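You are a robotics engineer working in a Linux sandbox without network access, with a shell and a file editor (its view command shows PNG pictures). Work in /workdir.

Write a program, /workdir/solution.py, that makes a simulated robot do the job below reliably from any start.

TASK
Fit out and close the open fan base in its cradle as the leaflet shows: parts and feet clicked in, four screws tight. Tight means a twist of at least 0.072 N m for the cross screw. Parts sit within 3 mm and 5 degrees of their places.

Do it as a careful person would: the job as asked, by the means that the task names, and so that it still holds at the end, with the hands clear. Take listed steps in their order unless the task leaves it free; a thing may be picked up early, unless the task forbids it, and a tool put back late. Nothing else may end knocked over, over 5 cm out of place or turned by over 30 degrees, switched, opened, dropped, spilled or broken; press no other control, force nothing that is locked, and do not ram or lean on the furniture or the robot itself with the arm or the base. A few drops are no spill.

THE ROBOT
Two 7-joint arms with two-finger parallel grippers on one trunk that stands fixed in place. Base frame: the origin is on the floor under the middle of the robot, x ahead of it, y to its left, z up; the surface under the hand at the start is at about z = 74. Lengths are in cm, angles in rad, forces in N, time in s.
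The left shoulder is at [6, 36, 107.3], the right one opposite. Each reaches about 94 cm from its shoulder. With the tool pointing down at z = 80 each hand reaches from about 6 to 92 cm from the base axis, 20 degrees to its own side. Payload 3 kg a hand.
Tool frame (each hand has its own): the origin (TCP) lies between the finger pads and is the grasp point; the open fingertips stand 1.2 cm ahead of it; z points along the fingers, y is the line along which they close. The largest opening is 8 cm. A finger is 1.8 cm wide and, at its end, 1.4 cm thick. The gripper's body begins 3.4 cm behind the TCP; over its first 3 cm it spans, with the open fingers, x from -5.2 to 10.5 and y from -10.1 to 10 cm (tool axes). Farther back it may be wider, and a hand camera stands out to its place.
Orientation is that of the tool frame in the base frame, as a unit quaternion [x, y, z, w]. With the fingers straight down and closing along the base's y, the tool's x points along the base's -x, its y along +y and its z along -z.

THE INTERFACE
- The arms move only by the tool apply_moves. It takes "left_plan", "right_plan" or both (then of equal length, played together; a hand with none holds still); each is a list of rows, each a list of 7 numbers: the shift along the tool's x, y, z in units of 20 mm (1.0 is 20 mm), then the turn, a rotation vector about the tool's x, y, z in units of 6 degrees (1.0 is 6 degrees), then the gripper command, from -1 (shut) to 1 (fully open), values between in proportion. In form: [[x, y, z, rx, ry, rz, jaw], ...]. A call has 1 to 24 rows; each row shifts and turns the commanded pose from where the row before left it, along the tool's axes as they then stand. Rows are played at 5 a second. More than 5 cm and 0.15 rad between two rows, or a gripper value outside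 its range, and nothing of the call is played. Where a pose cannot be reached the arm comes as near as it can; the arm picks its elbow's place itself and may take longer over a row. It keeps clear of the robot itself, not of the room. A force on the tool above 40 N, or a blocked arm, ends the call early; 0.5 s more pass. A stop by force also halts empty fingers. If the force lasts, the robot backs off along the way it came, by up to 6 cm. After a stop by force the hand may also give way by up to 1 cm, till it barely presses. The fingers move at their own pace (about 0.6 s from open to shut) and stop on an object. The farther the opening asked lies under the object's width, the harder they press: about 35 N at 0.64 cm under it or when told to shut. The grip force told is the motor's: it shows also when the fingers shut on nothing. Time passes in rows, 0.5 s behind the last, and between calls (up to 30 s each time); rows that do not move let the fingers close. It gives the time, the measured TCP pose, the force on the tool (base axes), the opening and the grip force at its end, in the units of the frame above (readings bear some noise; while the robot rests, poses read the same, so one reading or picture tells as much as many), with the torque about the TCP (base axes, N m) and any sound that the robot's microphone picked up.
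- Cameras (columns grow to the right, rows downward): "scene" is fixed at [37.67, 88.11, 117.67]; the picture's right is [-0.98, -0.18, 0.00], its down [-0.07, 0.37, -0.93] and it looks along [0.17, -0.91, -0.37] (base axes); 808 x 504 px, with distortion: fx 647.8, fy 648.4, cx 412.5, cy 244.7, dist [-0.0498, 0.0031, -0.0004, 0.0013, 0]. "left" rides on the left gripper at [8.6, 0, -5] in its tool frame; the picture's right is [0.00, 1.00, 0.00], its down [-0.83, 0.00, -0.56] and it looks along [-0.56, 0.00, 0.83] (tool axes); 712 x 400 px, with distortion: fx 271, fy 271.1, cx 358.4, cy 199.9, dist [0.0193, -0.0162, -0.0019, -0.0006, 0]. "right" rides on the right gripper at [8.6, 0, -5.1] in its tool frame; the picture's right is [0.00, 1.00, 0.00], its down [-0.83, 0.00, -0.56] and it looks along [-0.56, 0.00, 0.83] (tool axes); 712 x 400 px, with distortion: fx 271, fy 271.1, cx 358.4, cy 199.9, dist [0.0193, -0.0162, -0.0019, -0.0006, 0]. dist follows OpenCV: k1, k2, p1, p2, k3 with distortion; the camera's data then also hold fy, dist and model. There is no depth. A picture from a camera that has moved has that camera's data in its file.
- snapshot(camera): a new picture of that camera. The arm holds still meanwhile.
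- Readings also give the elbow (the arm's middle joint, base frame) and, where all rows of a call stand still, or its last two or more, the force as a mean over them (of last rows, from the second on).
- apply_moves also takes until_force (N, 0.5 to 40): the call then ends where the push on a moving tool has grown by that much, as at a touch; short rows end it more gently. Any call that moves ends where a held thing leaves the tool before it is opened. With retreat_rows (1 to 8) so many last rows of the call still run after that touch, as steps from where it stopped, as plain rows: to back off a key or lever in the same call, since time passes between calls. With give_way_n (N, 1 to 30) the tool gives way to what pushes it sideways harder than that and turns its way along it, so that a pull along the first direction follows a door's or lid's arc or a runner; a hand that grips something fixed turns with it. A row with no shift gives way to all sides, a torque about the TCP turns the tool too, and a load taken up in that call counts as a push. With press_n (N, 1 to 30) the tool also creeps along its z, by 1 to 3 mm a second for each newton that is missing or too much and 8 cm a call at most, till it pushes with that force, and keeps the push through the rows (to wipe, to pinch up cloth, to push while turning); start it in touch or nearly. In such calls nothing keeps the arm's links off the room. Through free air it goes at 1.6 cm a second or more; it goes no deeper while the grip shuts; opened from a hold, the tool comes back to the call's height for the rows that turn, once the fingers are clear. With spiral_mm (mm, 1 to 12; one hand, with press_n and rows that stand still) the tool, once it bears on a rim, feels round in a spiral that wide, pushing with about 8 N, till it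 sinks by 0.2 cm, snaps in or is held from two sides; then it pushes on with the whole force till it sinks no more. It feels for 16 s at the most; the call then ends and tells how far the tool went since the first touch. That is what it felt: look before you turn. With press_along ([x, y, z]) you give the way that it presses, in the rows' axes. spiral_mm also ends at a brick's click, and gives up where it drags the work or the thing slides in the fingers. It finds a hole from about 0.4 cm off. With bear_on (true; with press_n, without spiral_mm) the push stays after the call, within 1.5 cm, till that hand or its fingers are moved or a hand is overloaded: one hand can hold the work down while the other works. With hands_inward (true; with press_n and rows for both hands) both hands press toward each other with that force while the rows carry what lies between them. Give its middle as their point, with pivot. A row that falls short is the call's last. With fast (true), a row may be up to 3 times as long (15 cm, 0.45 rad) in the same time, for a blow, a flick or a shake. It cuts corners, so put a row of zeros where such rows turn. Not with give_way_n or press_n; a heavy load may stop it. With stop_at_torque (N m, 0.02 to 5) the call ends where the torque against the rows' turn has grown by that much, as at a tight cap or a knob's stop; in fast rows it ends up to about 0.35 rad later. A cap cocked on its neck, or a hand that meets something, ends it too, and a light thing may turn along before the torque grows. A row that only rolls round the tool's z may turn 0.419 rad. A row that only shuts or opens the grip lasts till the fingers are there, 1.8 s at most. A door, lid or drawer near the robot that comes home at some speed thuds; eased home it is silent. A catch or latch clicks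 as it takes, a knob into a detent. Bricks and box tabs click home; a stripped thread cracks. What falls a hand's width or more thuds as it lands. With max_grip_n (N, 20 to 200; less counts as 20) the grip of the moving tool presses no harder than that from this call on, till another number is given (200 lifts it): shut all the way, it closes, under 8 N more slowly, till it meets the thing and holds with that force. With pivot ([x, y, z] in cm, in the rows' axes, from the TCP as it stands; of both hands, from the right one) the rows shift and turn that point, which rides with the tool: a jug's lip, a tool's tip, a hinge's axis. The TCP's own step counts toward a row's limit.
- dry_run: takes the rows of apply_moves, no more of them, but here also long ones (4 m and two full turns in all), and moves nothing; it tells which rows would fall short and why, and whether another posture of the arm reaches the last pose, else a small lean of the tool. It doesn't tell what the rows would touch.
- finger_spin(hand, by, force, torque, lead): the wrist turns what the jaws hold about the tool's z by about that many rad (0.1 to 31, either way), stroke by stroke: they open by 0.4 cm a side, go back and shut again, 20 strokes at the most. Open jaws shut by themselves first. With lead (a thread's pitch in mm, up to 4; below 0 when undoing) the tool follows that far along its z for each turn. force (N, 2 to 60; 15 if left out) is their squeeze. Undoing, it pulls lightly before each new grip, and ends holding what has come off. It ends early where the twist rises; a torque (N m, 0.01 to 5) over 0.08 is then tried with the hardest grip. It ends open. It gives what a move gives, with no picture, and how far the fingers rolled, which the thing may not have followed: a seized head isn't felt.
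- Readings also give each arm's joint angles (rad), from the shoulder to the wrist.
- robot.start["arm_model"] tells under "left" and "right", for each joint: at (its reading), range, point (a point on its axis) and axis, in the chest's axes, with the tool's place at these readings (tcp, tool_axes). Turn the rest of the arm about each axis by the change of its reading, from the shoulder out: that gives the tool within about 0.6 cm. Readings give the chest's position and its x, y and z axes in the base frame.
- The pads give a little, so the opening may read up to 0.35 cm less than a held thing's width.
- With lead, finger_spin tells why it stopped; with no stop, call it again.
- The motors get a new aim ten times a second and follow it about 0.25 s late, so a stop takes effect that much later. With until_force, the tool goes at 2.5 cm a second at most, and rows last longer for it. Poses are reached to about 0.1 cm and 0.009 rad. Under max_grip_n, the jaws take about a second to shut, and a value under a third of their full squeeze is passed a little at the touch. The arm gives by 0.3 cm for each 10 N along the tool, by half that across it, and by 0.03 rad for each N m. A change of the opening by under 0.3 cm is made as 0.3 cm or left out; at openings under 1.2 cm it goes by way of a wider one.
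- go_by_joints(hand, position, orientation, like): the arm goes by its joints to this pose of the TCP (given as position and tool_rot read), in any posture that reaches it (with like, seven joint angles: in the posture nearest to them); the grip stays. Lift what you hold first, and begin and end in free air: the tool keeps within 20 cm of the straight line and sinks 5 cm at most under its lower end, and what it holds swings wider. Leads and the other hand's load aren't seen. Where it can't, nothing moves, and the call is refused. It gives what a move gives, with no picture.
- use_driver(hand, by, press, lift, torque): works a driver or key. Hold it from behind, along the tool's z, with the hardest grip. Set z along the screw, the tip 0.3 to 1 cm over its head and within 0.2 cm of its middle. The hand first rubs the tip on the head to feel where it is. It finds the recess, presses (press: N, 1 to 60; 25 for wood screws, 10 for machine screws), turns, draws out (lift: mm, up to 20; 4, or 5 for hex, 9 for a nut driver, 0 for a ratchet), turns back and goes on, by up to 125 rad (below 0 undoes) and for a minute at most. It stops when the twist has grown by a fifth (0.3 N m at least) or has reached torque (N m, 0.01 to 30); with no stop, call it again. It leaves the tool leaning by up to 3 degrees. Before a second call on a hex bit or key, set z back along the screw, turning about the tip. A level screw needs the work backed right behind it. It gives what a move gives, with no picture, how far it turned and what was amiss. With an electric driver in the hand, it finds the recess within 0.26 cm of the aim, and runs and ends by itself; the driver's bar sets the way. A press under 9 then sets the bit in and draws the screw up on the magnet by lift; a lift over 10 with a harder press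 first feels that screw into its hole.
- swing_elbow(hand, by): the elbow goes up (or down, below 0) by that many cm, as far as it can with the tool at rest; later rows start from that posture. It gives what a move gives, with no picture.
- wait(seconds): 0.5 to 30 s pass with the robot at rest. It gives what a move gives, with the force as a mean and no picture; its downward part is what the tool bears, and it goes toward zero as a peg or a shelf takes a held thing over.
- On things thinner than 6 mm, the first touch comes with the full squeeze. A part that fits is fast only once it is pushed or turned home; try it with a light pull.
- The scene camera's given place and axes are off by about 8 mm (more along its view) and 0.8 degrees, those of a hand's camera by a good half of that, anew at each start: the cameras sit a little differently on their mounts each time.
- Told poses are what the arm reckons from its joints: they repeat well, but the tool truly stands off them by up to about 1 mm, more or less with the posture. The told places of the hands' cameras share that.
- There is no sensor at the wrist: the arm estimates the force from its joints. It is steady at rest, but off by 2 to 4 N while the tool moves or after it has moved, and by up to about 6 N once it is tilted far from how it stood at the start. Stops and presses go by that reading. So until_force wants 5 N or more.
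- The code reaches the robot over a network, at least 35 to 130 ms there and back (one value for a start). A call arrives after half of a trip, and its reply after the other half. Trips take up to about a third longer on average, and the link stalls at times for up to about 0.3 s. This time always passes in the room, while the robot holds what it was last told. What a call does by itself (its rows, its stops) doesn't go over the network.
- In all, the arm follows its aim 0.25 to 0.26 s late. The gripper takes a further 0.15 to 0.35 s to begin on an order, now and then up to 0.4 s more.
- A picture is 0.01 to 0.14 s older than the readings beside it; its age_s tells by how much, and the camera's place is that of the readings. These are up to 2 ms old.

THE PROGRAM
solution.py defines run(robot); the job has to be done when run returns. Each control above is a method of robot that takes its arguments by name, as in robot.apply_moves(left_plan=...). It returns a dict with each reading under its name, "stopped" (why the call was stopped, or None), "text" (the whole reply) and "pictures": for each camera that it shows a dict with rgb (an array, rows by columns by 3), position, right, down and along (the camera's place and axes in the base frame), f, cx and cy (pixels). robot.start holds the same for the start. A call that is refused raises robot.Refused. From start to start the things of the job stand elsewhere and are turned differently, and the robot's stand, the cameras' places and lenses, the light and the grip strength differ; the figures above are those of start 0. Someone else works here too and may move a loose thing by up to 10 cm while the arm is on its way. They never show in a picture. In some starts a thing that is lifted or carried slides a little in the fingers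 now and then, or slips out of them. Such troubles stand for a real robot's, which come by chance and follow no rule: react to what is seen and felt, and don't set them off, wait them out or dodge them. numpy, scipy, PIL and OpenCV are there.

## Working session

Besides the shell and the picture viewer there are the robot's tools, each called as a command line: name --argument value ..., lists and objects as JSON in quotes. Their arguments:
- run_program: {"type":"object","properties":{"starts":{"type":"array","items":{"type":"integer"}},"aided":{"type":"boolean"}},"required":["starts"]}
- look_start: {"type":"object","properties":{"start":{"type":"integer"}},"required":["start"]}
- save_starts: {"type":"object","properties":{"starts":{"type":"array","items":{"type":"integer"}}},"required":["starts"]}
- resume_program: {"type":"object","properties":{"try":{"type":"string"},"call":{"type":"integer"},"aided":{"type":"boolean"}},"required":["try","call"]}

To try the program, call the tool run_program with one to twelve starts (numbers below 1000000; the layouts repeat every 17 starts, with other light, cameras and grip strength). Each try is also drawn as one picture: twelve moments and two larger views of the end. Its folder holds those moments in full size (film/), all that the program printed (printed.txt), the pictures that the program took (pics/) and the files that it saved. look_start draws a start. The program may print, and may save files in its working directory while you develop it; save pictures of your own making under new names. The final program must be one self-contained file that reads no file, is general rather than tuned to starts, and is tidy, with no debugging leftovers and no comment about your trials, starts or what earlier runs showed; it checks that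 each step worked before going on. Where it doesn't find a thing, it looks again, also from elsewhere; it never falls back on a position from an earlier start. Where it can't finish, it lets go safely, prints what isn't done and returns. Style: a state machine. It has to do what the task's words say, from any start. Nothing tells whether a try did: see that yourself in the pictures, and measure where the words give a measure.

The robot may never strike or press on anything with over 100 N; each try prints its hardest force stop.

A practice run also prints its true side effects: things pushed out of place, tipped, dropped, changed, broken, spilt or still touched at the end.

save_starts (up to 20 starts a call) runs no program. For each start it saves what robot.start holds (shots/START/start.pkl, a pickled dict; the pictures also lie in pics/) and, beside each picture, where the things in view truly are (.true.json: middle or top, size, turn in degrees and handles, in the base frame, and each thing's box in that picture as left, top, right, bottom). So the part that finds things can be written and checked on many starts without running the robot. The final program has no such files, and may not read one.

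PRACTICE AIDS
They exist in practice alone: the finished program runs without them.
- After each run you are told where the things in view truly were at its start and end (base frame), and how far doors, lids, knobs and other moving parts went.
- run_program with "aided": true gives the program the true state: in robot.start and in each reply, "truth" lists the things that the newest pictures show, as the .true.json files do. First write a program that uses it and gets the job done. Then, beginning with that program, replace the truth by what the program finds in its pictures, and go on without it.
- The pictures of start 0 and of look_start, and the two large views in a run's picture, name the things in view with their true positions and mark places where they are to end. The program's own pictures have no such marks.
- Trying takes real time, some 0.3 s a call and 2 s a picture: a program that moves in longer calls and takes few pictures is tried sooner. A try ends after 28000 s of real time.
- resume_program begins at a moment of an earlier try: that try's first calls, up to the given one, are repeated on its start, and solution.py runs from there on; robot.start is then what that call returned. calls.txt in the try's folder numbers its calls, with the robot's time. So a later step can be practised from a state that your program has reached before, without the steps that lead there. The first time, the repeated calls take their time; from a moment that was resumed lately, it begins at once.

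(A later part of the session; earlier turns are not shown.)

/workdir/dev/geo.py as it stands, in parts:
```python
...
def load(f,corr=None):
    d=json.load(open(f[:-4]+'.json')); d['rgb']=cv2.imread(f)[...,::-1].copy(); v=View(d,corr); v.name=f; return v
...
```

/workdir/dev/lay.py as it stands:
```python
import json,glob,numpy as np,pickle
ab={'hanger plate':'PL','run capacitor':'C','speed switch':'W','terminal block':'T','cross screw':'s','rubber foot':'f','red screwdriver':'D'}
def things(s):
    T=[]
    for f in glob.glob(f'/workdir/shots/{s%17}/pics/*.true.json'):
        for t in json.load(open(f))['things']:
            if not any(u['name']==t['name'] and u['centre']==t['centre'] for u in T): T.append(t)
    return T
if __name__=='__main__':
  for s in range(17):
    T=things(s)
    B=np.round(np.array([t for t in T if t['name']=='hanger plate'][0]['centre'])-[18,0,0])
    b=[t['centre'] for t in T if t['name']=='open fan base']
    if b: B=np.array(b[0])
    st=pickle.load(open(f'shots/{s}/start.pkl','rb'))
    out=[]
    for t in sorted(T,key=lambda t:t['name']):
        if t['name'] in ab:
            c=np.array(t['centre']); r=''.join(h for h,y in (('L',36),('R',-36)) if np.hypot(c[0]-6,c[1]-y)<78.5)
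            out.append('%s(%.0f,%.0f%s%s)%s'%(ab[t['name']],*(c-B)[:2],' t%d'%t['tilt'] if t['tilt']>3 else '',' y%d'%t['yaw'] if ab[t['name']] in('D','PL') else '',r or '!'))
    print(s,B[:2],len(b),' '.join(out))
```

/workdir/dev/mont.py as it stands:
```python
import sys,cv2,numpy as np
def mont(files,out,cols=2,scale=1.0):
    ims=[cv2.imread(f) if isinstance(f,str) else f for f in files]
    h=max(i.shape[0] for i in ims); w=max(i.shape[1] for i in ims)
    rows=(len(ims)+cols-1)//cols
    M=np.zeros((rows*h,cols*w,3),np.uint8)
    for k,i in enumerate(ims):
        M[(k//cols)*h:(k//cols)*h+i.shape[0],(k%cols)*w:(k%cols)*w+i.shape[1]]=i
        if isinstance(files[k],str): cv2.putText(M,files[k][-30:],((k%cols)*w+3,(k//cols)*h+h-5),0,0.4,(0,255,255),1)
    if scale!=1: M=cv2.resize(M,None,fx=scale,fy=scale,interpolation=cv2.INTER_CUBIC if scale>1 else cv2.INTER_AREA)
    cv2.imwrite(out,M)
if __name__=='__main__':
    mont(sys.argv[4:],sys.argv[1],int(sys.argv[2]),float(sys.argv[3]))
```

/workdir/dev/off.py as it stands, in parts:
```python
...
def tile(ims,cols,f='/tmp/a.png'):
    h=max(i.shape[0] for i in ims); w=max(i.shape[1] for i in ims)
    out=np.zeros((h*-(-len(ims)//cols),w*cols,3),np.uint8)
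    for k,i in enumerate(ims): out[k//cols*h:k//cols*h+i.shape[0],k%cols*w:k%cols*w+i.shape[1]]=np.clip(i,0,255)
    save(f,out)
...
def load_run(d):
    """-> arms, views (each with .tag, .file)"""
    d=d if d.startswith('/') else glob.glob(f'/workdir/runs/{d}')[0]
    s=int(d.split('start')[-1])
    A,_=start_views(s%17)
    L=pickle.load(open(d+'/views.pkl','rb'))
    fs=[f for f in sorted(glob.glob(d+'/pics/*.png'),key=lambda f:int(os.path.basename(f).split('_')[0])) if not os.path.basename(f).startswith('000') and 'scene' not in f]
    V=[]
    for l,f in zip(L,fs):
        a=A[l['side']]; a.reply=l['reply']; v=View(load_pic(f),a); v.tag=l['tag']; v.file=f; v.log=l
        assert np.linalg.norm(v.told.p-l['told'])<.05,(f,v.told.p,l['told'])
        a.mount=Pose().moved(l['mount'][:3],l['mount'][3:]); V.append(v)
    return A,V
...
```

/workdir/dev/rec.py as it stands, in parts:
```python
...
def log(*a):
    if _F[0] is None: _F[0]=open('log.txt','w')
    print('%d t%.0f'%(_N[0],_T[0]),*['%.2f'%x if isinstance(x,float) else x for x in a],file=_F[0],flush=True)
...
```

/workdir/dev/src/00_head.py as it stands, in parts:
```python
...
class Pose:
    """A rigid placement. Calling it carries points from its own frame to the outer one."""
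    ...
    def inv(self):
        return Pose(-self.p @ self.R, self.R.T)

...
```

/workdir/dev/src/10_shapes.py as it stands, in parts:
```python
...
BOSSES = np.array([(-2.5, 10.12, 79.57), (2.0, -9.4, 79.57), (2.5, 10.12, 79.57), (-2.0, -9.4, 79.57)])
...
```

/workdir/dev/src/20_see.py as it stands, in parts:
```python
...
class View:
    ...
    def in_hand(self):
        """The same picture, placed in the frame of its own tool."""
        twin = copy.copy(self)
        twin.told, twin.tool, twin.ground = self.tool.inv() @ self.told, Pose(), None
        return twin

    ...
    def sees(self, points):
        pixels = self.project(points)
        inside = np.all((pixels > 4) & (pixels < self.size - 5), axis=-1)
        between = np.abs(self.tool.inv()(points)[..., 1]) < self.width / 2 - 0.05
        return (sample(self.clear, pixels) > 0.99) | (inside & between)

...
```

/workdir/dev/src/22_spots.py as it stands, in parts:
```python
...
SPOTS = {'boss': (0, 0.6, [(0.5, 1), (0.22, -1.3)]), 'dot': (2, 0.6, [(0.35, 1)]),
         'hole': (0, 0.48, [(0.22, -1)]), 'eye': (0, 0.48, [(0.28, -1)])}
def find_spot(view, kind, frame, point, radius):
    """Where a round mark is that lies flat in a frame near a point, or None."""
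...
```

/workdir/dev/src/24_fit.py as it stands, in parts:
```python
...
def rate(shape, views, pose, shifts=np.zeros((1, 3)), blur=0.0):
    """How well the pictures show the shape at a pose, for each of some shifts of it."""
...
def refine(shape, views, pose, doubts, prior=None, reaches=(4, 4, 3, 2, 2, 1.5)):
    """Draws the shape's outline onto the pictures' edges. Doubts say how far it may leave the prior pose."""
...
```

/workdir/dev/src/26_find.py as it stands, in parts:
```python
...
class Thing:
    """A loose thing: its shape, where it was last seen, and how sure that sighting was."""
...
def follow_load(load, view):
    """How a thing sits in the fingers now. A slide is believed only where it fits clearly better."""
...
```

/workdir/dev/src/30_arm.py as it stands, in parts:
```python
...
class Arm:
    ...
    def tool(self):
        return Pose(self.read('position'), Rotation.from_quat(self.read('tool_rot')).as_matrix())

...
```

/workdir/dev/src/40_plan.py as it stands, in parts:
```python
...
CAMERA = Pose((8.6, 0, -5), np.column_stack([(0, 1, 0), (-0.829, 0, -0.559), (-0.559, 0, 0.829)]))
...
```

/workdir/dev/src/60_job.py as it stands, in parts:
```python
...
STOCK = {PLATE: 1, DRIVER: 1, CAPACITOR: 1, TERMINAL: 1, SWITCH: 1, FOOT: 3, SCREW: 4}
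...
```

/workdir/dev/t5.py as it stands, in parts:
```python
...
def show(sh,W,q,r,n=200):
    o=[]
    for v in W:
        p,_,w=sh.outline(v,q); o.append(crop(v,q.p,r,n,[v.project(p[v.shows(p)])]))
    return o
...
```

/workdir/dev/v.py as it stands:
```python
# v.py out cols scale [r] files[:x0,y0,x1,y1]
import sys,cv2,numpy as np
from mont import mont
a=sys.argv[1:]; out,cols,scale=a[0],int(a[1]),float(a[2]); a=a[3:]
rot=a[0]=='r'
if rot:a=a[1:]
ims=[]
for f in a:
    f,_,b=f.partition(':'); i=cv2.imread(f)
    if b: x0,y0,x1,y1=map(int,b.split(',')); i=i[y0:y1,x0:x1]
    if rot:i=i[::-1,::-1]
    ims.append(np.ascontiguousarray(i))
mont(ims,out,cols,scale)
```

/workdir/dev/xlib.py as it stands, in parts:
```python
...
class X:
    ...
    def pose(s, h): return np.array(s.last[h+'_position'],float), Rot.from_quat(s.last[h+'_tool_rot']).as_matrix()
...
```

run_program --starts '[10,13,14,6]'

```text
start 10: the program ran to its end; ended at 316 s after 221 calls; force stops 0; side effects: none; picture: runs/023_start10/film.png
truly, at the start (base frame, cm): hanger plate middle [77.2, 1.0, 74.6], turned -88.0 degrees; run capacitor middle [64.2, 23.0, 74.9], turned -106.0 degrees; speed switch middle [77.8, 18.9, 75.0], turned -48.0 degrees; terminal block middle [82.1, 27.4, 74.9], turned -168.0 degrees; cross screw middle [47.5, 2.1, 74.8], turned 180.0 degrees; cross screw middle [69.2, -15.9, 74.8], turned -40.0 degrees; cross screw middle [68.8, -21.1, 74.8], turned 133.0 degrees; cross screw middle [69.7, 11.4, 74.8], turned 108.0 degrees; rubber foot middle [75.2, -8.9, 75.1], turned 73.0 degrees; rubber foot middle [49.1, -10.0, 75.0], turned -145.0 degrees; rubber foot middle [46.8, -17.9, 75.0], turned -27.0 degrees; red screwdriver middle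 [64.7, -27.0, 75.5], turned -1.0 degrees; felt ring middle [52.5, -41.5, 74.7], turned -90.0 degrees; open fan base middle [59.0, 1.0, 77.5], turned -90.0 degrees; sleeve bush middle [58.5, -41.5, 74.7], turned -90.0 degrees; solder tube middle [61.0, 42.4, 87.2], turned -90.0 degrees
truly, at the end (base frame, cm): hanger plate middle [77.2, 1.0, 74.6], turned -88.0 degrees; run capacitor middle [59.0, 6.2, 77.9], turned -90.0 degrees; speed switch middle [77.7, 18.7, 75.0], turned -47.0 degrees; terminal block middle [82.1, 27.4, 74.9], turned -168.0 degrees; cross screw middle [47.5, 2.1, 74.8], turned 180.0 degrees; cross screw middle [69.2, -15.9, 74.8], turned -40.0 degrees; cross screw middle [68.8, -21.1, 74.8], turned 133.0 degrees; cross screw middle [69.7, 11.4, 74.8], turned 108.0 degrees; rubber foot middle [75.2, -8.9, 75.1], turned 73.0 degrees; rubber foot middle [49.1, -10.0, 75.0], turned -145.0 degrees; rubber foot middle [46.8, -17.9, 75.0], turned -27.0 degrees; solder tube middle [61.0, 42.4, 87.2], turned -90.0 degrees; studded end shield middle [55.0, -52.0, 78.1], turned -84.0 degrees; felt ring middle [52.5, -41.5, 74.7], turned -90.0 degrees; sleeve bush middle [58.5, -41.5, 74.7], turned -90.0 degrees; shaft spacer middle [64.5, -41.5, 74.6], turned -90.0 degrees
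fit_part: the bosses of the base were not seen
fit_part: the bosses of the base were not seen
fit_part: the bosses of the base were not seen
fit_part: the bosses of the base were not seen
END 1 ['out', 'out', 'out', 'out'] t 316

start 13: the program ran to its end; ended at 321 s after 194 calls; force stops 0; side effects: none; picture: runs/023_start13/film.png
truly, at the start (base frame, cm): hanger plate middle [76.5, -0.6, 74.6], turned -87.0 degrees; run capacitor middle [78.5, 15.7, 74.9], turned -125.0 degrees; speed switch middle [52.4, 28.3, 75.0], turned 121.0 degrees; terminal block middle [43.8, -0.1, 74.9], turned 52.0 degrees; cross screw middle [46.8, -5.3, 74.8], turned -133.0 degrees; cross screw middle [78.5, -10.1, 74.9], turned 169.0 degrees; cross screw middle [81.1, -7.8, 74.9], turned 144.0 degrees; cross screw middle [48.2, -1.5, 74.8], turned -147.0 degrees; rubber foot middle [77.9, -5.0, 75.1], turned 142.0 degrees; rubber foot middle [50.3, -14.9, 75.0], turned 31.0 degrees; rubber foot middle [46.1, -16.2, 75.0], turned -151.0 degrees; solder tube middle [61.0, 42.4, 87.2], turned -90.0 degrees; fuse tube middle [61.0, 49.2, 86.2], turned -90.0 degrees; round capacitor middle [61.0, 56.0, 86.9], turned -90.0 degrees; open fan base middle [59.0, 1.0, 77.5], turned -90.0 degrees; red screwdriver middle [72.3, -24.8, 75.5], turned 27.0 degrees
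truly, at the end (base frame, cm): hanger plate middle [76.5, -0.6, 74.6], turned -87.0 degrees; run capacitor middle [78.7, 15.8, 74.9], turned -125.0 degrees; speed switch middle [52.4, 28.3, 75.0], turned 121.0 degrees; terminal block middle [43.8, -0.1, 74.9], turned 52.0 degrees; cross screw middle [46.8, -5.3, 74.8], turned -133.0 degrees; cross screw middle [78.5, -10.1, 74.9], turned 169.0 degrees; cross screw middle [81.1, -7.8, 74.9], turned 144.0 degrees; cross screw middle [48.2, -1.5, 74.8], turned -147.0 degrees; rubber foot middle [77.9, -5.0, 75.1], turned 142.0 degrees; rubber foot middle [50.3, -14.9, 75.0], turned 31.0 degrees; rubber foot middle [46.1, -16.2, 75.0], turned -151.0 degrees; checked towel middle [41.1, 69.5, 83.6], its own corners [[27.0, 51.7, 83.6], [55.0, 51.8, 83.6], [54.3, 87.2, 83.6], [27.4, 87.4, 83.6]], 99% lying open; fuse tube middle [61.0, 49.2, 86.2], turned -90.0 degrees; solder tube middle [61.0, 42.4, 87.2], turned -90.0 degrees; round capacitor middle [61.0, 56.0, 86.9], turned -90.0 degrees; oil bottle middle [61.0, 62.8, 89.0], turned -90.0 degrees
fit_part: the bosses of the base were not seen
fit_part: the bosses of the base were not seen
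fit_part: the bosses of the base were not seen
fit_part: the bosses of the base were not seen
END 0 ['out', 'out', 'out', 'out'] t 321

start 14: the program ran to its end; ended at 267 s after 173 calls; force stops 0; side effects: none; picture: runs/023_start14/film.png
truly, at the start (base frame, cm): hanger plate middle [77.2, 1.0, 74.6], turned -88.0 degrees; run capacitor middle [43.2, 4.0, 74.9], turned -126.0 degrees; speed switch middle [71.0, 22.3, 75.0], turned 174.0 degrees; terminal block middle [63.5, 28.0, 74.9], turned -179.0 degrees; cross screw middle [48.4, 9.5, 74.8], turned -80.0 degrees; cross screw middle [75.1, -21.6, 74.8], turned 124.0 degrees; cross screw middle [79.2, -5.1, 74.9], turned 79.0 degrees; cross screw middle [44.0, -14.3, 74.8], turned -24.0 degrees; rubber foot middle [73.8, -8.6, 75.1], turned 57.0 degrees; rubber foot middle [68.9, -17.0, 75.0], turned -72.0 degrees; rubber foot middle [69.7, -22.1, 75.0], turned 49.0 degrees; solder tube middle [61.0, 42.4, 87.2], turned -90.0 degrees; red screwdriver middle [62.7, -31.6, 75.5], turned -20.0 degrees; sleeve bush middle [58.5, -41.5, 74.7], turned -90.0 degrees; felt ring middle [52.5, -41.5, 74.7], turned -90.0 degrees; shaft spacer middle [64.5, -41.5, 74.6], turned -90.0 degrees
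truly, at the end (base frame, cm): hanger plate middle [77.2, 1.0, 74.6], turned -88.0 degrees; run capacitor middle [43.4, 4.3, 74.9], turned -125.0 degrees; speed switch middle [71.0, 22.3, 75.0], turned 174.0 degrees; terminal block middle [63.5, 28.0, 74.9], turned -179.0 degrees; cross screw middle [48.4, 9.5, 74.8], turned -80.0 degrees; cross screw middle [75.1, -21.6, 74.8], turned 124.0 degrees; cross screw middle [79.2, -5.1, 74.9], turned 79.0 degrees; cross screw middle [44.0, -14.3, 74.8], turned -24.0 degrees; rubber foot middle [73.8, -8.6, 75.1], turned 57.0 degrees; rubber foot middle [68.9, -17.0, 75.0], turned -72.0 degrees; rubber foot middle [69.7, -22.1, 75.0], turned 49.0 degrees; checked towel middle [41.1, 69.5, 83.6], its own corners [[27.0, 51.7, 83.6], [55.0, 51.8, 83.6], [54.3, 87.2, 83.6], [27.4, 87.4, 83.6]], 99% lying open; fuse tube middle [61.0, 49.2, 86.2], turned -90.0 degrees; solder tube middle [61.0, 42.4, 87.2], turned -90.0 degrees; round capacitor middle [61.0, 56.0, 86.9], turned -90.0 degrees; oil bottle middle [61.0, 62.8, 89.0], turned -90.0 degrees
fit_part: the bosses of the base were not seen
fit_part: the bosses of the base were not seen
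fit_part: the bosses of the base were not seen
fit_part: the bosses of the base were not seen
END 0 ['out', 'out', 'out', 'out'] t 266

start 6: the program ran to its end; ended at 412 s after 245 calls; force stops 0; side effects: none; picture: runs/023_start6/film.png
truly, at the start (base frame, cm): hanger plate middle [77.2, -6.4, 74.6], turned -89.0 degrees; run capacitor middle [50.7, 8.7, 74.9], turned -28.0 degrees; speed switch middle [61.7, 9.9, 75.0], turned 40.0 degrees; terminal block middle [73.0, 13.5, 74.9], turned 4.0 degrees; cross screw middle [50.8, -24.5, 74.8], turned 108.0 degrees; cross screw middle [47.1, -18.1, 74.8], turned -104.0 degrees; cross screw middle [69.8, -15.8, 74.8], turned -147.0 degrees; cross screw middle [45.5, -13.8, 74.8], turned -144.0 degrees; rubber foot middle [47.6, -3.6, 75.0], turned 5.0 degrees; rubber foot middle [44.7, -0.2, 75.0], turned -109.0 degrees; rubber foot middle [77.0, -15.4, 75.1], turned 60.0 degrees; solder tube middle [61.0, 32.4, 87.2], turned -90.0 degrees; red screwdriver middle [74.5, -36.6, 75.5], turned 6.0 degrees; sleeve bush middle [58.5, -51.5, 74.7], turned -90.0 degrees; felt ring middle [52.5, -51.5, 74.7], turned -90.0 degrees; fuse tube middle [61.0, 39.2, 86.2], turned -90.0 degrees
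truly, at the end (base frame, cm): hanger plate middle [77.2, -6.4, 74.6], turned -89.0 degrees; run capacitor middle [58.6, -3.6, 78.5], turned -86.0 degrees; speed switch middle [61.7, 9.9, 75.0], turned 40.0 degrees; terminal block middle [73.0, 13.5, 74.9], turned 4.0 degrees; cross screw middle [50.8, -24.5, 74.8], turned 108.0 degrees; cross screw middle [47.1, -18.1, 74.8], turned -104.0 degrees; cross screw middle [69.8, -15.8, 74.8], turned -147.0 degrees; cross screw middle [45.5, -13.8, 74.8], turned -144.0 degrees; rubber foot middle [47.6, -3.6, 75.0], turned 5.0 degrees; rubber foot middle [44.7, -0.2, 75.0], turned -109.0 degrees; rubber foot middle [77.0, -15.4, 75.1], turned 60.0 degrees; checked towel middle [41.1, 59.5, 83.6], its own corners [[27.0, 41.7, 83.6], [55.0, 41.8, 83.6], [54.3, 77.2, 83.6], [27.4, 77.4, 83.6]], 99% lying open; oil bottle middle [61.0, 52.8, 89.0], turned -90.0 degrees; round capacitor middle [61.0, 46.0, 86.9], turned -90.0 degrees; copper wire reel middle [61.0, 59.1, 86.0], turned -90.0 degrees; fuse tube middle [61.0, 39.2, 86.2], turned -90.0 degrees
fit_part: the bosses of the base were not seen
fit_part: the bosses of the base were not seen
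fit_part: the left arm stopped: stopped in row 12 (left hand): the held thing left the tool; the commanded pose is now the measured one
fit_part: no capacitor was found
END 0 ['out', 'out', 'out', 'out'] t 412
```

```bash
cd /workdir/runs; for s in 10 6; do echo == $s; awk '/STATE fit_part/{f=1} f' 023_start$s/log.txt | head -70 | cut -c1-220; done
```

```text
== 10
57 t104 STATE fit_part cpu 20
63 t112   locate [59, 61, 63] 0.90
63 t112  inspect capacitor True [64.3  23.17 74.8 ] r[-16.6   0.    0. ] tilt 0
63 t112  plan left cost 5.4 lean -12 spin 270 pick [64.37 23.41 76.23] [-107.  -12.    0.] open 3.1 hold [-0.54  0.    1.35] -> spot 0 [-90. -12.   0.]
66 t116   recheck take [66] capacitor 0.82 d [-0.02  0.   -0.  ] [64.29 23.18 74.8 ] r[-16.5  -0.    0. ]
69 t118   settle [64.38 23.39 78.73] err [ 0.02 -0.03  0.  ] [-106.5  -12.     0. ]
70 t122   touch False l tcp [64.34 23.41 76.31] tip None F[-1.1 -0.9 -0.2] M[ 0.23 -0.01  0.09] w3.15
72 t125  took capacitor 1.91 [-0.55  0.    1.43] z[12.  0.]
80 t133 TROUBLE the bosses of the base were not seen
81 t134 STATE put_back cpu 21
83 t139   touch True l tcp [64.38 23.4  76.33] tip [64.32 23.17 73.94] F[-2.8 -1.7  1.7] M[ 0.19 -0.32 -0.03] w1.91
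85 t142 STATE fit_part cpu 21
92 t149   locate [88, 90, 92] 0.91
92 t149  inspect capacitor True [64.32 23.19 74.84] r[-16.8   0.    0. ] tilt 0
92 t149  plan left cost 5.4 lean -12 spin 270 pick [64.39 23.43 76.27] [-107.  -12.    0.] open 3.1 hold [-0.54  0.    1.35] -> spot 0 [-90. -12.   0.]
95 t153   recheck take [95] capacitor 0.82 d [ 0.01  0.04 -0.  ] [64.33 23.23 74.84] r[-16.6  -0.    0. ]
99 t156   settle [64.47 23.45 78.72] err [ 0.07 -0.02 -0.05] [-106.6  -12.     0. ]
100 t160   touch False l tcp [64.42 23.43 76.38] tip None F[-1.1 -0.9  1.9] M[ 0.   -0.03  0.06] w3.11
102 t163  took capacitor 1.91 [-0.54  0.    1.46] z[12.  0.]
110 t171  base [58.94  0.87  0.  ] r[-0.1  0.   0. ]
112 t172   recheck follow_load [112] capacitor 0.89 d [-0.04  0.    0.  ] [-0.58  0.    1.46] r[ 90.    0.  168.1]
112 t172   load 0.89 [-0.54  0.    1.46] z[12.  0.] -> [-0.58  0.    1.46] z[11.9 -0. ] 
116 t176   settle [58.95  6.69 80.6 ] err [ 0.01 -0.04  0.02] [-90.  -11.9  -0. ]
117 t179   touch True l tcp [58.98  6.69 79.51] tip [58.98  6.43 77.08] F[-1.  -1.2  1.8] M[ 0.1  -0.08 -0.03] w1.91
117 t179  offer [58.95  6.47 77.8 ] sunk 0.72
118 t181   ! ['heard: snap'] None 
118 t181   press True l tcp [59.04  6.65 79.35] tip [59.05  6.39 76.92] F[-5.9  3.7 25. ] M[0.19 0.06 0.  ] w1.91
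120 t184 STATE fit_part cpu 22
127 t192   locate [123, 125, 127] 0.72
127 t192  inspect switch True [77.76 18.75 74.99] r[42.2  0.   0. ] tilt 0
127 t192  plan left cost 1.9 lean 0 spin 270 pick [77.76 18.75 76.04] [-48.  -0.   0.] open 4.1 hold [0.   0.   1.05] -> spot 0 [-90.   0.   0.]
130 t196   recheck take [130] switch 0.73 d [-0.01  0.04 -0.  ] [77.75 18.78 74.98] r[42.2 -0.  -0. ]
134 t199   settle [77.77 18.72 78.54] err [ 0.02 -0.06  0.01] [-47.8   0.    0. ]
135 t203   touch False l tcp [77.74 18.78 76.02] tip None F[-3.1  0.   1.1] M[ 0.   -0.34  0.03] w4.09
137 t206  took switch 2.94 [-0.    0.    1.04] z[0. 0.]
145 t214 TROUBLE the bosses of the base were not seen
146 t215 STATE put_back cpu 24
148 t220   touch True l tcp [77.84 18.82 76.05] tip [77.84 18.82 74.01] F[-0.1 -1.8  0.4] M[ 0.02 -0.14  0.19] w2.94
150 t223 STATE fit_part cpu 24
157 t230   locate [153, 155, 157] 0.73
157 t230  inspect switch True [77.81 18.73 74.97] r[42.3  0.   0. ] tilt 0
157 t230  plan left cost 1.9 lean 0 spin 270 pick [77.81 18.73 76.02] [-48.  -0.   0.] open 4.1 hold [0.   0.   1.05] -> spot 0 [-90.   0.   0.]
160 t233   recheck take [160] switch 0.73 d [ 0.04 -0.01 -0.  ] [77.86 18.72 74.96] r[42.3  0.  -0. ]
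164 t237   settle [77.94 18.7  78.59] err [ 0.08 -0.02  0.08] [-47.7   0.   -0. ]
165 t241   touch False l tcp [77.91 18.7  76.04] tip None F[-1.1 -0.9  0. ] M[-0.04 -0.13 -0.06] w4.09
167 t243  took switch 2.94 [0.05 0.   1.08] z[0. 0.]
171 t248  base [58.98  0.85  0.  ] r[-0.2  0.   0. ]
173 t250   recheck follow_load [173] switch 0.69 d [-0.2  -0.02 -0.01] [-0.15 -0.02  1.07] r[ 90.   -0.  179.9]
173 t250   load 0.69 [0.05 0.   1.08] z[0. 0.] -> [-0.15 -0.02  1.07] z[0.1 0. ] SLID
177 t253   settle [58.99  0.63 80.21] err [-0.01  0.03 -0.01] [-90.2  -0.1   0. ]
178 t255   touch True l tcp [59.    0.63 79.61] tip [58.98  0.48 77.54] F[-1.7 -0.5  0. ] M[-0.06 -0.1   0.11] w2.94
178 t255  offer [58.98  0.45 77.8 ] sunk 0.26
179 t257   press False l tcp [59.08  0.36 79.13] tip [59.07  0.2  77.06] F[-6.6  0.7 25.8] M[-0.08  0.14  0.1 ] w2.94
188 t266 TROUBLE the bosses of the base were not seen
189 t266 STATE put_back cpu 25
191 t273   touch True l tcp [77.7  18.86 76.15] tip [77.79 18.74 74.34] F[-0.5 -1.3 -0.4] M[0.17 0.03 0.08] w2.94
193 t276 STATE fit_part cpu 25
200 t283   locate [196, 198, 200] 0.73
200 t283  inspect switch True [77.59 18.74 74.97] r[42.7  0.   0. ] tilt 0
200 t283  plan left cost 1.9 lean 0 spin 270 pick [77.59 18.74 76.02] [-47.  -0.   0.] open 4.1 hold [0.   0.   1.05] -> spot 0 [-90.   0.   0.]
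203 t286   recheck take [203] switch 0.76 d [-0.01  0.03 -0.  ] [77.58 18.77 74.97] r[42.7  0.  -0. ]
204 t287   settle [77.56 18.79 78.5 ] err [-0.02  0.02 -0.02] [-47.3   0.   -0. ]
205 t291   touch False l tcp [77.51 18.79 75.95] tip None F[ 0.1 -0.7  0.9] M[0.01 0.04 0.16] w4.20
207 t294  took switch 2.94 [-0.06  0.    0.98] z[0. 0.]
215 t302 TROUBLE the bosses of the base were not seen
216 t303 STATE put_back cpu 26
218 t309   touch True l tcp [77.66 18.64 75.95] tip [77.7  18.6  73.97] F[ 0.6 -0.7  1.1] M[ 0.06 -0.03  0.09] w2.94
221 t316 END ['capacitor'] ['out', 'out', 'out', 'out']
== 6
53 t98 STATE fit_part cpu 18
59 t104   locate [55, 57, 59] 0.91
59 t104  inspect capacitor True [50.36  8.86 74.83] r[62.2  0.   0. ] tilt 0
59 t104  plan left cost 5.7 lean 0 spin 270 pick [50.36  8.86 76.08] [-28.  -0.   0.] open 3.1 hold [0.   0.   1.25] -> spot 0 [-90.   0.   0.]
63 t116   recheck take [63] capacitor 0.94 d [ 0.07  0.1  -0.  ] [50.43  8.96 74.83] r[62.1  0.   0. ]
67 t119   settle [50.39  8.96 78.6 ] err [-0.04  0.    0.02] [-27.9  -0.   -0. ]
68 t123   touch False l tcp [50.38  8.96 76.  ] tip None F[-0.3 -0.1  0.5] M[ 0.12 -0.1  -0.04] w3.15
70 t126  took capacitor 1.90 [-0.04  0.    1.17] z[0. 0.]
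78 t134 TROUBLE the bosses of the base were not seen
79 t135 STATE put_back cpu 20
81 t142   touch True l tcp [50.31  8.77 75.99] tip [50.34  8.75 73.94] F[ 0.9 -0.2  2. ] M[-0.2   0.11 -0.07] w1.90
83 t144 STATE fit_part cpu 20
90 t151   locate [86, 88, 90] 0.91
90 t151  inspect capacitor True [50.37  8.81 74.84] r[62.4  0.   0. ] tilt 0
90 t151  plan left cost 4.6 lean 0 spin 270 pick [50.37  8.81 76.09] [-28.  -0.   0.] open 3.1 hold [0.   0.   1.25] -> spot 0 [-90.   0.   0.]
93 t155   recheck take [93] capacitor 0.94 d [ 0.01  0.03 -0.  ] [50.37  8.84 74.83] r[62.3 -0.   0. ]
97 t159   settle [50.37  8.8  78.57] err [-0.   -0.04 -0.01] [-27.7  -0.    0. ]
98 t162   touch False l tcp [50.41  8.87 76.06] tip None F[ 0.5 -1.5  0.5] M[ 0.06  0.07 -0.23] w3.12
100 t165  took capacitor 1.90 [0.02 0.   1.23] z[0. 0.]
108 t173 TROUBLE the bosses of the base were not seen
109 t174 STATE put_back cpu 21
111 t181   touch True l tcp [50.42  8.78 76.08] tip [50.4   8.79 73.97] F[-0.3 -0.7  1.4] M[ 0.05 -0.08 -0.14] w1.90
113 t184 STATE fit_part cpu 21
120 t191   locate [116, 118, 120] 0.92
120 t191  inspect capacitor True [50.43  8.83 74.85] r[62.  0.  0.] tilt 0
120 t191  plan left cost 4.6 lean 0 spin 270 pick [50.43  8.83 76.1 ] [-28.  -0.   0.] open 3.1 hold [0.   0.   1.25] -> spot 0 [-90.   0.   0.]
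123 t195   recheck take [123] capacitor 0.94 d [ 0.    0.07 -0.  ] [50.43  8.9  74.85] r[61.9  0.   0. ]
127 t198   settle [50.41  8.92 78.68] err [-0.02  0.02  0.08] [-28.1  -0.   -0. ]
128 t202   touch False l tcp [50.48  8.96 76.12] tip None F[-0.3 -0.3  1.1] M[-0.03  0.06 -0.02] w3.10
130 t205  took capacitor 1.90 [0.02 0.   1.27] z[0. 0.]
131 t208   ! [] stopped in row 12 (left hand): the held thing left the tool; the commanded pose is now the measured one 
131 t208 TROUBLE the left arm stopped: stopped in row 12 (left hand): the held thing left the tool; the commanded pose is now the measured one
132 t208 STATE survey cpu 23
159 t256  found plate 1 [(0.87, [77.2, -6.3, 74.0])]
159 t256  found screwdriver 1 [(0.72, [73.3, -36.6, 75.4])]
159 t256  found capacitor 1 [(0.22, [57.5, -49.6, 77.1])]
165 t270   locate [161, 163, 165] 0.11
165 t270  inspect capacitor False [ 57.52 -49.55  77.09] r[52.2  0.   0.2] tilt 0
165 t270  found terminal block 1 [(0.66, [73.0, 13.5, 74.9])]
165 t270  found switch 1 [(0.73, [61.7, 10.0, 75.0])]
165 t270  found foot 3 [(0.85, [77.0, -15.4, 75.2]), (0.79, [44.7, -0.1, 75.1]), (0.72, [47.6, -3.5, 75.1])]
165 t270  found screw 4 [(0.58, [47.2, -18.1, 74.8]), (0.56, [50.8, -24.5, 74.8]), (0.55, [45.5, -13.8, 74.8]), (0.53, [69.8, -15.8, 74.8]), (0.27, [85.9, -25.3, 76.3]), (0.26, [66.0, 4.1, 75.5])]
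171 t285   locate [167, 169, 171] 0.71
171 t285  inspect screw True [ 50.79 -24.52  74.79] r[0.3 0.  0. ] tilt 0
177 t291   locate [173, 175, 177] 0.73
177 t291  inspect screw True [ 45.46 -13.83  74.79] r[1.6 0.  0. ] tilt 0
183 t297   locate [179, 181, 183] 0.71
183 t297  inspect screw True [ 69.72 -15.87  74.78] r[0.4 0.  0. ] tilt 0
183 t297 STATE fit_part cpu 39
183 t297 TROUBLE no capacitor was found
184 t299 STATE survey cpu 39
211 t348  found plate 1 [(0.87, [77.2, -6.3, 74.0])]
211 t348  found screwdriver 1 [(0.69, [73.3, -36.7, 75.4])]
211 t348  found capacitor 1 [(0.28, [60.7, -49.6, 77.1])]
219 t368   locate [215, 217, 219] 0.09
219 t368  inspect capacitor False [ 60.67 -49.57  77.08] r[-3.2 -0.1  0.1] tilt 0
219 t368  found terminal block 1 [(0.64, [73.0, 13.6, 74.8])]
219 t368  found switch 1 [(0.67, [61.6, 9.9, 75.0])]
219 t368  found foot 3 [(0.86, [77.0, -15.3, 75.1]), (0.77, [44.7, -0.1, 75.1]), (0.72, [47.6, -3.5, 75.1])]
219 t368  found screw 4 [(0.56, [69.8, -15.8, 74.8]), (0.54, [45.5, -13.8, 74.8]), (0.49, [50.8, -24.5, 74.8]), (0.45, [47.2, -18.1, 74.8]), (0.32, [52.0, 4.0, 75.5]), (0.28, [85.2, -1.3, 75.1])]
225 t385   locate [221, 223, 225] 0.74
225 t385  inspect screw True [ 69.73 -15.84  74.79] r[0. 0. 0.] tilt 0
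231 t392   locate [227, 229, 231] 0.72
231 t392  inspect screw True [ 45.47 -13.83  74.79] r[0.7 0.  0. ] tilt 0
237 t398   locate [233, 235, 237] 0.71
237 t398  inspect screw True [ 50.78 -24.54  74.81] r[1.2 0.  0. ] tilt 0
243 t404   locate [239, 241, 243] 0.69
243 t404  inspect screw True [ 47.07 -18.15  74.8 ] r[-2.2  0.   0. ] tilt 0
245 t412 END [] ['out', 'out', 'out', 'out']
```

```bash
cd /workdir/dev; ls ../runs/023_start10/pics | grep png | tr '\n' ' '; P=../runs/023_start10/pics; python v.py /tmp/a.png 2 1 $P/074_left.png $P/076_left.png $P/078_left.png $P/080_left.png $P/139_left.png $P/141_left.png
```

```text
000_left.png 000_right.png 000_scene.png 003_right.png 006_right.png 009_right.png 012_right.png 014_right.png 017_right.png 022_left.png 025_left.png 027_left.png 030_left.png 032_left.png 035_left.png 038_left.png 040_left.png 043_left.png 046_left.png 048_left.png 050_left.png 053_left.png 055_left.png 057_left.png 060_left.png 062_left.png 064_left.png 067_left.png 069_left.png 071_left.png 074_left.png 076_left.png 078_left.png 082_left.png 091_left.png 094_left.png 096_left.png 098_left.png 108_left.png 110_left.png 112_left.png 116_left.png 126_left.png 128_left.png 130_left.png 133_left.png 135_left.png 147_left.png 150_left.png 152_left.png 155_left.png 165_left.png 167_left.png 169_left.png 171_left.png 181_left.png 183_left.png 185_left.png 188_left.png 198_left.png 200_left.png 202_left.png 212_left.png 214_left.png 216_left.png 218_left.png 227_left.png 229_left.png 231_left.png 235_left.png 241_left.png 243_left.png 246_left.png 248_left.png [ WARN:0@0.033] global loadsave.cpp:275 findDecoder imread_('../runs/023_start10/pics/080_left.png'): can't open/read file: check file path/integrity
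[ WARN:0@0.033] global loadsave.cpp:275 findDecoder imread_('../runs/023_start10/pics/139_left.png'): can't open/read file: check file path/integrity
[ WARN:0@0.033] global loadsave.cpp:275 findDecoder imread_('../runs/023_start10/pics/141_left.png'): can't open/read file: check file path/integrity
Traceback (most recent call last):
  File "/workdir/dev/v.py", line 13, in <module>
    mont(ims,out,cols,scale)
    ~~~~^^^^^^^^^^^^^^^^^^^^
  File "/workdir/dev/mont.py", line 4, in mont
    h=max(i.shape[0] for i in ims); w=max(i.shape[1] for i in ims)
                                      ~~~^^^^^^^^^^^^^^^^^^^^^^^^^
  File "/workdir/dev/mont.py", line 4, in <genexpr>
    h=max(i.shape[0] for i in ims); w=max(i.shape[1] for i in ims)
                                          ~~~~~~~^^^
IndexError: tuple index out of range
```

```bash
cd /workdir/dev; cat >> off.py <<'E'
def views_of(d):
    A,V=load_run(d); return A,{v.log['n']:v for v in V}
SH={s.name:s for s in STOCK}
E
cat > p.py <<'E'
# p.py RUN cols scale n...   (call numbers of snapshots) -> /tmp/a.png
import sys,glob,os,pickle,cv2,numpy as np
d=glob.glob('/workdir/runs/'+sys.argv[1])[0]; cols=int(sys.argv[2]); k=float(sys.argv[3])
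L=pickle.load(open(d+'/views.pkl','rb'))
fs=[f for f in sorted(glob.glob(d+'/pics/*.png'),key=lambda f:int(os.path.basename(f).split('_')[0])) if not os.path.basename(f).startswith('000') and 'scene' not in f]
F={l['n']:f for l,f in zip(L,fs)}; ims=[]
for a in sys.argv[4:]:
    n,_,b=a.partition(':'); im=cv2.imread(F[int(n)])
    if b=='c': b='256,130,456,330'
    if b: x0,y0,x1,y1=map(int,b.split(',')); im=im[y0:y1,x0:x1]
    im=cv2.resize(im,None,fx=k,fy=k,interpolation=cv2.INTER_CUBIC if k>1 else cv2.INTER_AREA); cv2.putText(im,n,(3,14),0,.5,(0,255,255),1,cv2.LINE_AA); ims.append(im)
h=max(i.shape[0] for i in ims); w=max(i.shape[1] for i in ims); out=np.zeros((h*-(-len(ims)//cols),w*cols,3),np.uint8)
for j,i in enumerate(ims): out[j//cols*h:j//cols*h+i.shape[0],j%cols*w:j%cols*w+i.shape[1]]=i
cv2.imwrite('/tmp/a.png',out)
E
sed -n '70,82p' ../runs/023_start10/calls.txt; python p.py 023_start10 3 .65 74 76 78 80 139 141
```

```text
70 122.1 s apply_moves
71 123.5 s apply_moves
72 124.6 s apply_moves
73 127.0 s apply_moves
74 127.1 s snapshot
75 129.1 s apply_moves
76 129.2 s snapshot
77 130.4 s apply_moves
78 130.5 s snapshot
79 132.7 s apply_moves
80 132.8 s snapshot
81 133.6 s apply_moves
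82 135.9 s apply_moves
```

View /tmp/a.png

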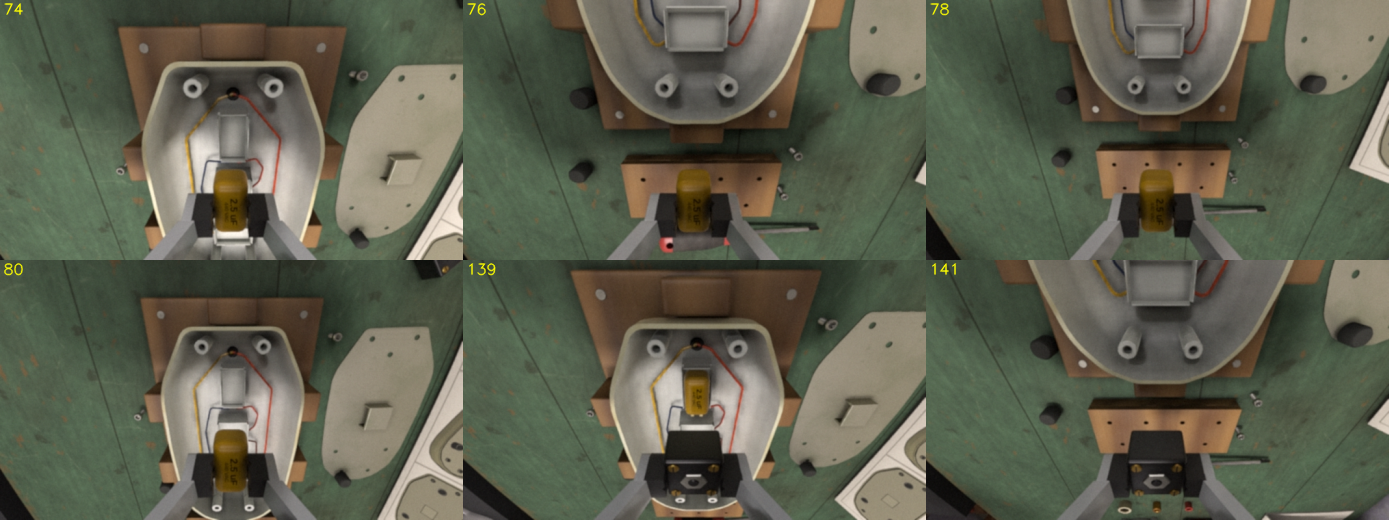

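```bash
cd /workdir/dev; cat > t15.py <<'E'
from off import *
import off
T={'boss':SPOTS['boss'],'h36':(0,.36,[(.22,-1)]),'h40':(0,.40,[(.22,-1)]),'h44':(0,.44,[(.5,.5),(.22,-1.3)]),'h48':(0,.48,[(.5,.5),(.22,-1.3)])}
SPOTS.update(T); N={k:[] for k in T}; tot=0
for r in ('023_start10','023_start13','023_start14','023_start6'):
    A,V=views_of(r)
    for n,v in V.items():
        if 'measure_base' in v.tag or ('offer' in v.tag):
            b=Pose(*v.log['base']); tot+=v.sees(b(BOSSES)).sum()
            if 'offer' in v.tag: print(r,n,v.sees(b(BOSSES)))
            for k in T:
                for p in BOSSES[v.sees(b(BOSSES))]:
                    f=find_spot(v,k,b,p,.7)
                    if f is not None: N[k].append(np.linalg.norm(f-b(p)))
print(tot,{k:(len(x),np.sort(x)[-4:].round(2)) for k,x in N.items()})
E
python t15.py; python p.py 023_start10 2 1 112 173
```

```text
023_start10 112 [ True False  True False]
023_start10 173 [False  True False  True]
163 {'boss': (22, array([0.12, 0.13, 0.15, 0.18])), 'h36': (151, array([0.35, 0.39, 0.41, 0.41])), 'h40': (147, array([0.33, 0.34, 0.35, 0.39])), 'h44': (147, array([0.33, 0.34, 0.35, 0.39])), 'h48': (145, array([0.33, 0.33, 0.34, 0.35]))}
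```

View /tmp/a.png

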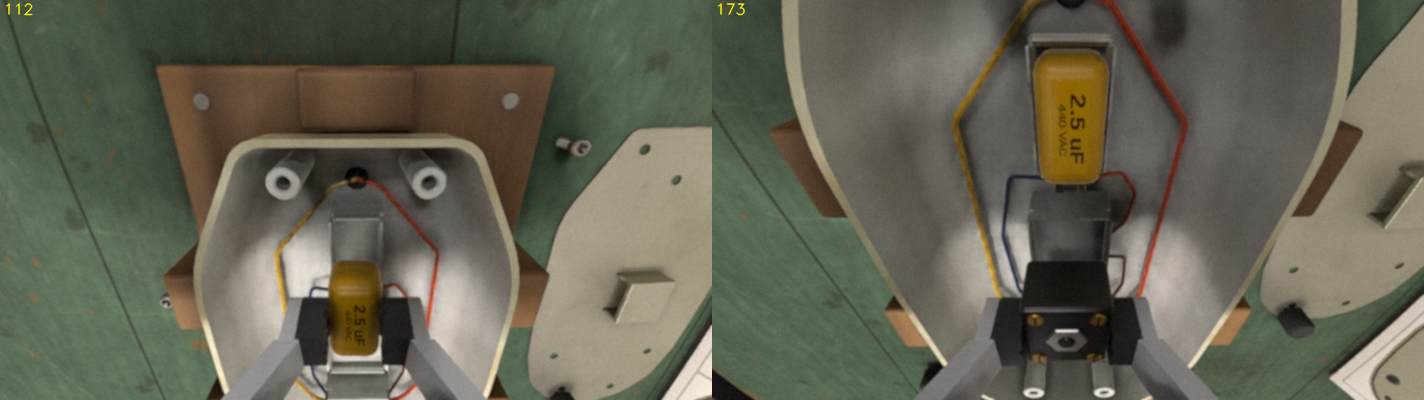

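```bash
cd /workdir/dev; cat > t15.py <<'E'
from off import *
from t5 import show
A,V=views_of('023_start10')
I=[]
for n,fit in((173,[-.15,-.02,1.07]),(112,[-.58,0,1.46])):
    v=V[n]; h=v.in_hand(); name,p,R=v.log['load']; sh=SH[name]
    I+=show(sh,[h],Pose(p,R),3,450)+show(sh,[h],Pose(fit,R),3,450)
    r=refine(sh,[h],Pose(fit,R),(.3,.1,.3,.2,3,.3)); print(r.p,rate(sh,[h],r),rate(sh,[h],Pose(p,R))); I+=show(sh,[h],r,3,450)
for n in (139,141,143,145,169,171,208,209,211,213,215):
    if n in V:
        v=V[n]; h=v.in_hand(); name,p,R=v.log['load']; sh=SH[name]; t=follow_load(Thing(sh,Pose(p,R),1),v); print(n,p,t.pose.p,t.score)
print(A['left'].mount.p)
tile(I,3)
E
python t15.py
```

```text
[-0.17 -0.02  1.07] [0.71] [0.3]
[-0.83 -0.02  1.66] [0.9] [0.88]
139 [-0.    0.    1.04] [-0.13  0.02  1.04] 0.7064511186909369
141 [-0.    0.    1.04] [-0.09  0.01  1.04] 0.695555193184074
143 [-0.    0.    1.04] [-0.21 -0.02  1.04] 0.6582227717448406
145 [-0.    0.    1.04] [-0.13 -0.02  1.04] 0.696017090132186
169 [0.05 0.   1.08] [-0.03 -0.02  1.08] 0.7046490138138954
171 [0.05 0.   1.08] [-0.07 -0.03  1.07] 0.7178642221179317
209 [-0.06  0.    0.98] [-0.19 -0.01  0.98] 0.6994861233167089
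211 [-0.06  0.    0.98] [-0.24 -0.01  0.98] 0.6989732990560468
213 [-0.06  0.    0.98] [-0.22 -0.01  0.98] 0.6822190622672591
215 [-0.06  0.    0.98] [-0.23 -0.03  0.98] 0.6799410380919112
[ 0.11 -0.54 -0.39]
```

View /tmp/a.png

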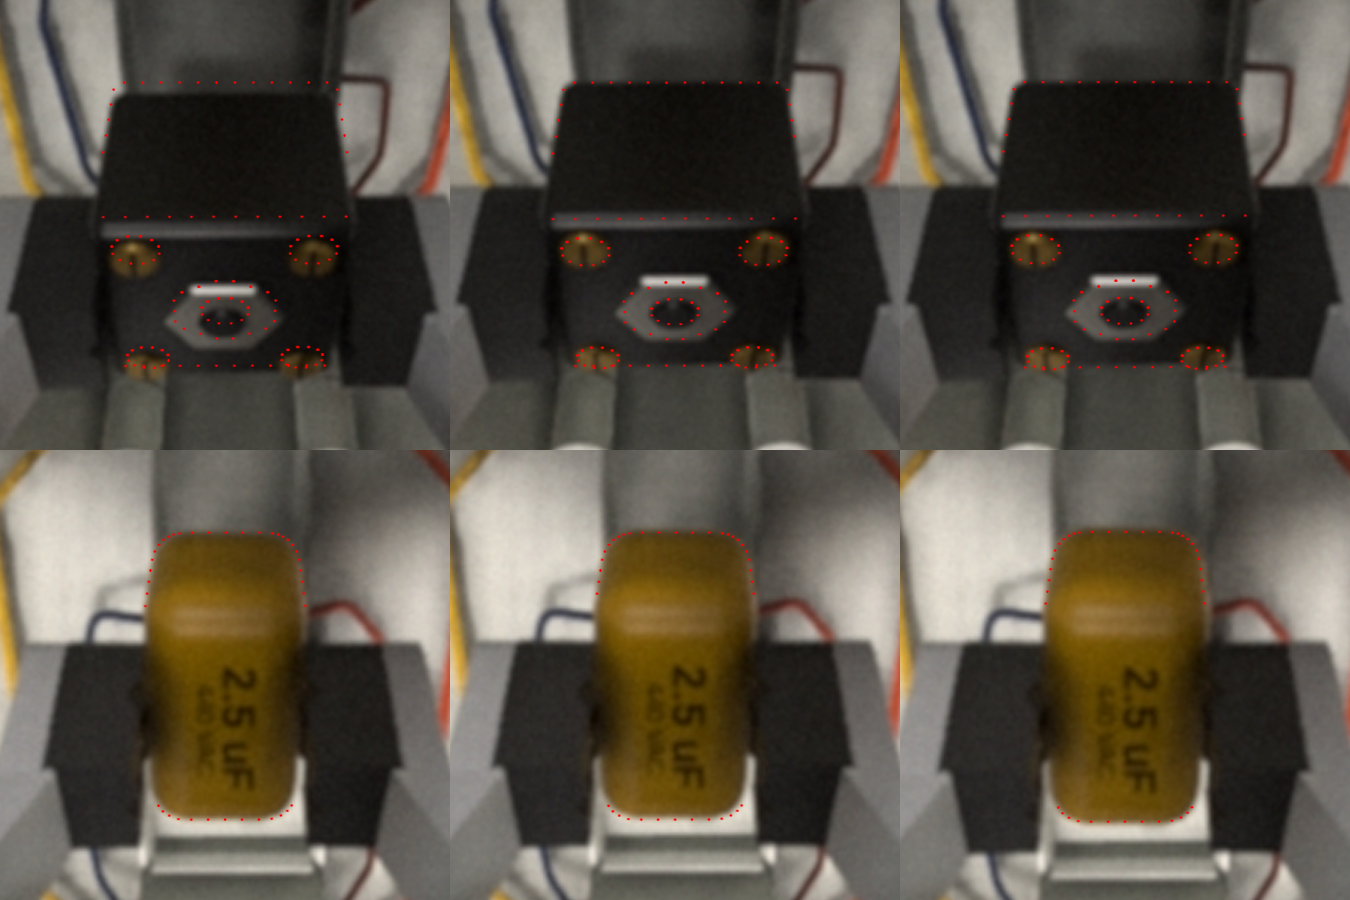

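```bash
cd /workdir/dev; cat > t15.py <<'E'
from off import *
np.set_printoptions(precision=3)
A,V=views_of('023_start10')
for n in list(V)[20:44]:
    v=V[n]; m=v.tool.inv()@v.told; j=json.load(open(v.file[:-4]+'.json'))
    print(n,v.tag[0],m.p,Rotation.from_matrix(m.R@CAMERA.R.T).as_rotvec(degrees=True).round(2),j.get('age_s'))
print({k:j[k] for k in j})
E
python t15.py; grep -n "snapshot" xlib.py e*.py | head
```

```text
45 inspect [ 8.536  0.048 -5.026] [-0.02 -0.32  0.03] 0.088
47 inspect [ 8.62   0.078 -5.06 ] [-0.05 -0.14  0.05] 0.077
49 inspect [ 8.632  0.104 -5.07 ] [-0.   -0.07  0.03] 0.085
51 inspect [ 8.645  0.064 -5.043] [-0.05 -0.17  0.01] 0.069
53 inspect [ 8.543  0.074 -5.041] [-0.01 -0.28  0.08] 0.092
55 inspect [ 8.557  0.062 -5.072] [-0.01 -0.19  0.04] 0.077
57 inspect [ 8.558  0.03  -5.049] [-0.06 -0.2   0.03] 0.084
59 inspect [ 8.53  -0.074 -5.04 ] [ 0.02 -0.28  0.05] 0.085
61 inspect [ 8.52  -0.068 -4.98 ] [ 0.13 -0.23  0.03] 0.08
63 inspect [ 8.51  -0.044 -5.08 ] [-0.12 -0.22  0.09] 0.064
66 take [ 8.497 -0.018 -5.064] [ 0.12 -0.26 -0.01] 0.071
74 look_down_at [ 8.54  -0.028 -5.054] [ 0.04 -0.18  0.04] 0.086
76 look_down_at [ 8.542 -0.048 -5.064] [ 0.02 -0.21  0.05] 0.07
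78 look_down_at [ 8.568 -0.048 -5.048] [ 0.09 -0.33  0.01] 0.066
80 look_down_at [ 8.493 -0.038 -5.074] [ 0.05 -0.17  0.02] 0.065
88 inspect [ 8.571 -0.061 -5.034] [ 0.04 -0.28 -0.01] 0.063
90 inspect [ 8.534 -0.074 -5.056] [ 0.09 -0.21 -0.01] 0.071
92 inspect [ 8.534 -0.058 -5.056] [ 0.02 -0.18  0.01] 0.069
95 take [ 8.547 -0.002 -5.036] [-0.02 -0.26  0.  ] 0.065
104 look_down_at [ 8.545 -0.045 -5.032] [ 0.02 -0.32  0.01] 0.074
106 look_down_at [ 8.556 -0.045 -5.04 ] [-0.01 -0.32  0.  ] 0.081
108 look_down_at [ 8.527 -0.045 -5.046] [ 0.01 -0.32 -0.02] 0.077
110 look_down_at [ 8.549 -0.065 -5.052] [-0.   -0.32  0.02] 0.094
112 offer [ 8.549 -0.055 -5.052] [-0.   -0.31  0.  ] 0.072
{'position': [58.93, 13.37, 88.17], 'right': [1.0, -0.0069, -0.0021], 'down': [-0.0056, -0.9247, 0.3807], 'along': [-0.0046, -0.3807, -0.9247], 'f': 271.0, 'cx': 358.4, 'cy': 199.9, 'fy': 271.1, 'dist': [0.0193, -0.0162, -0.0019, -0.0006, 0], 'model': 'radial', 'age_s': 0.072}
xlib.py:55:        o = s.upd(s.r.snapshot(camera=c)); 
```

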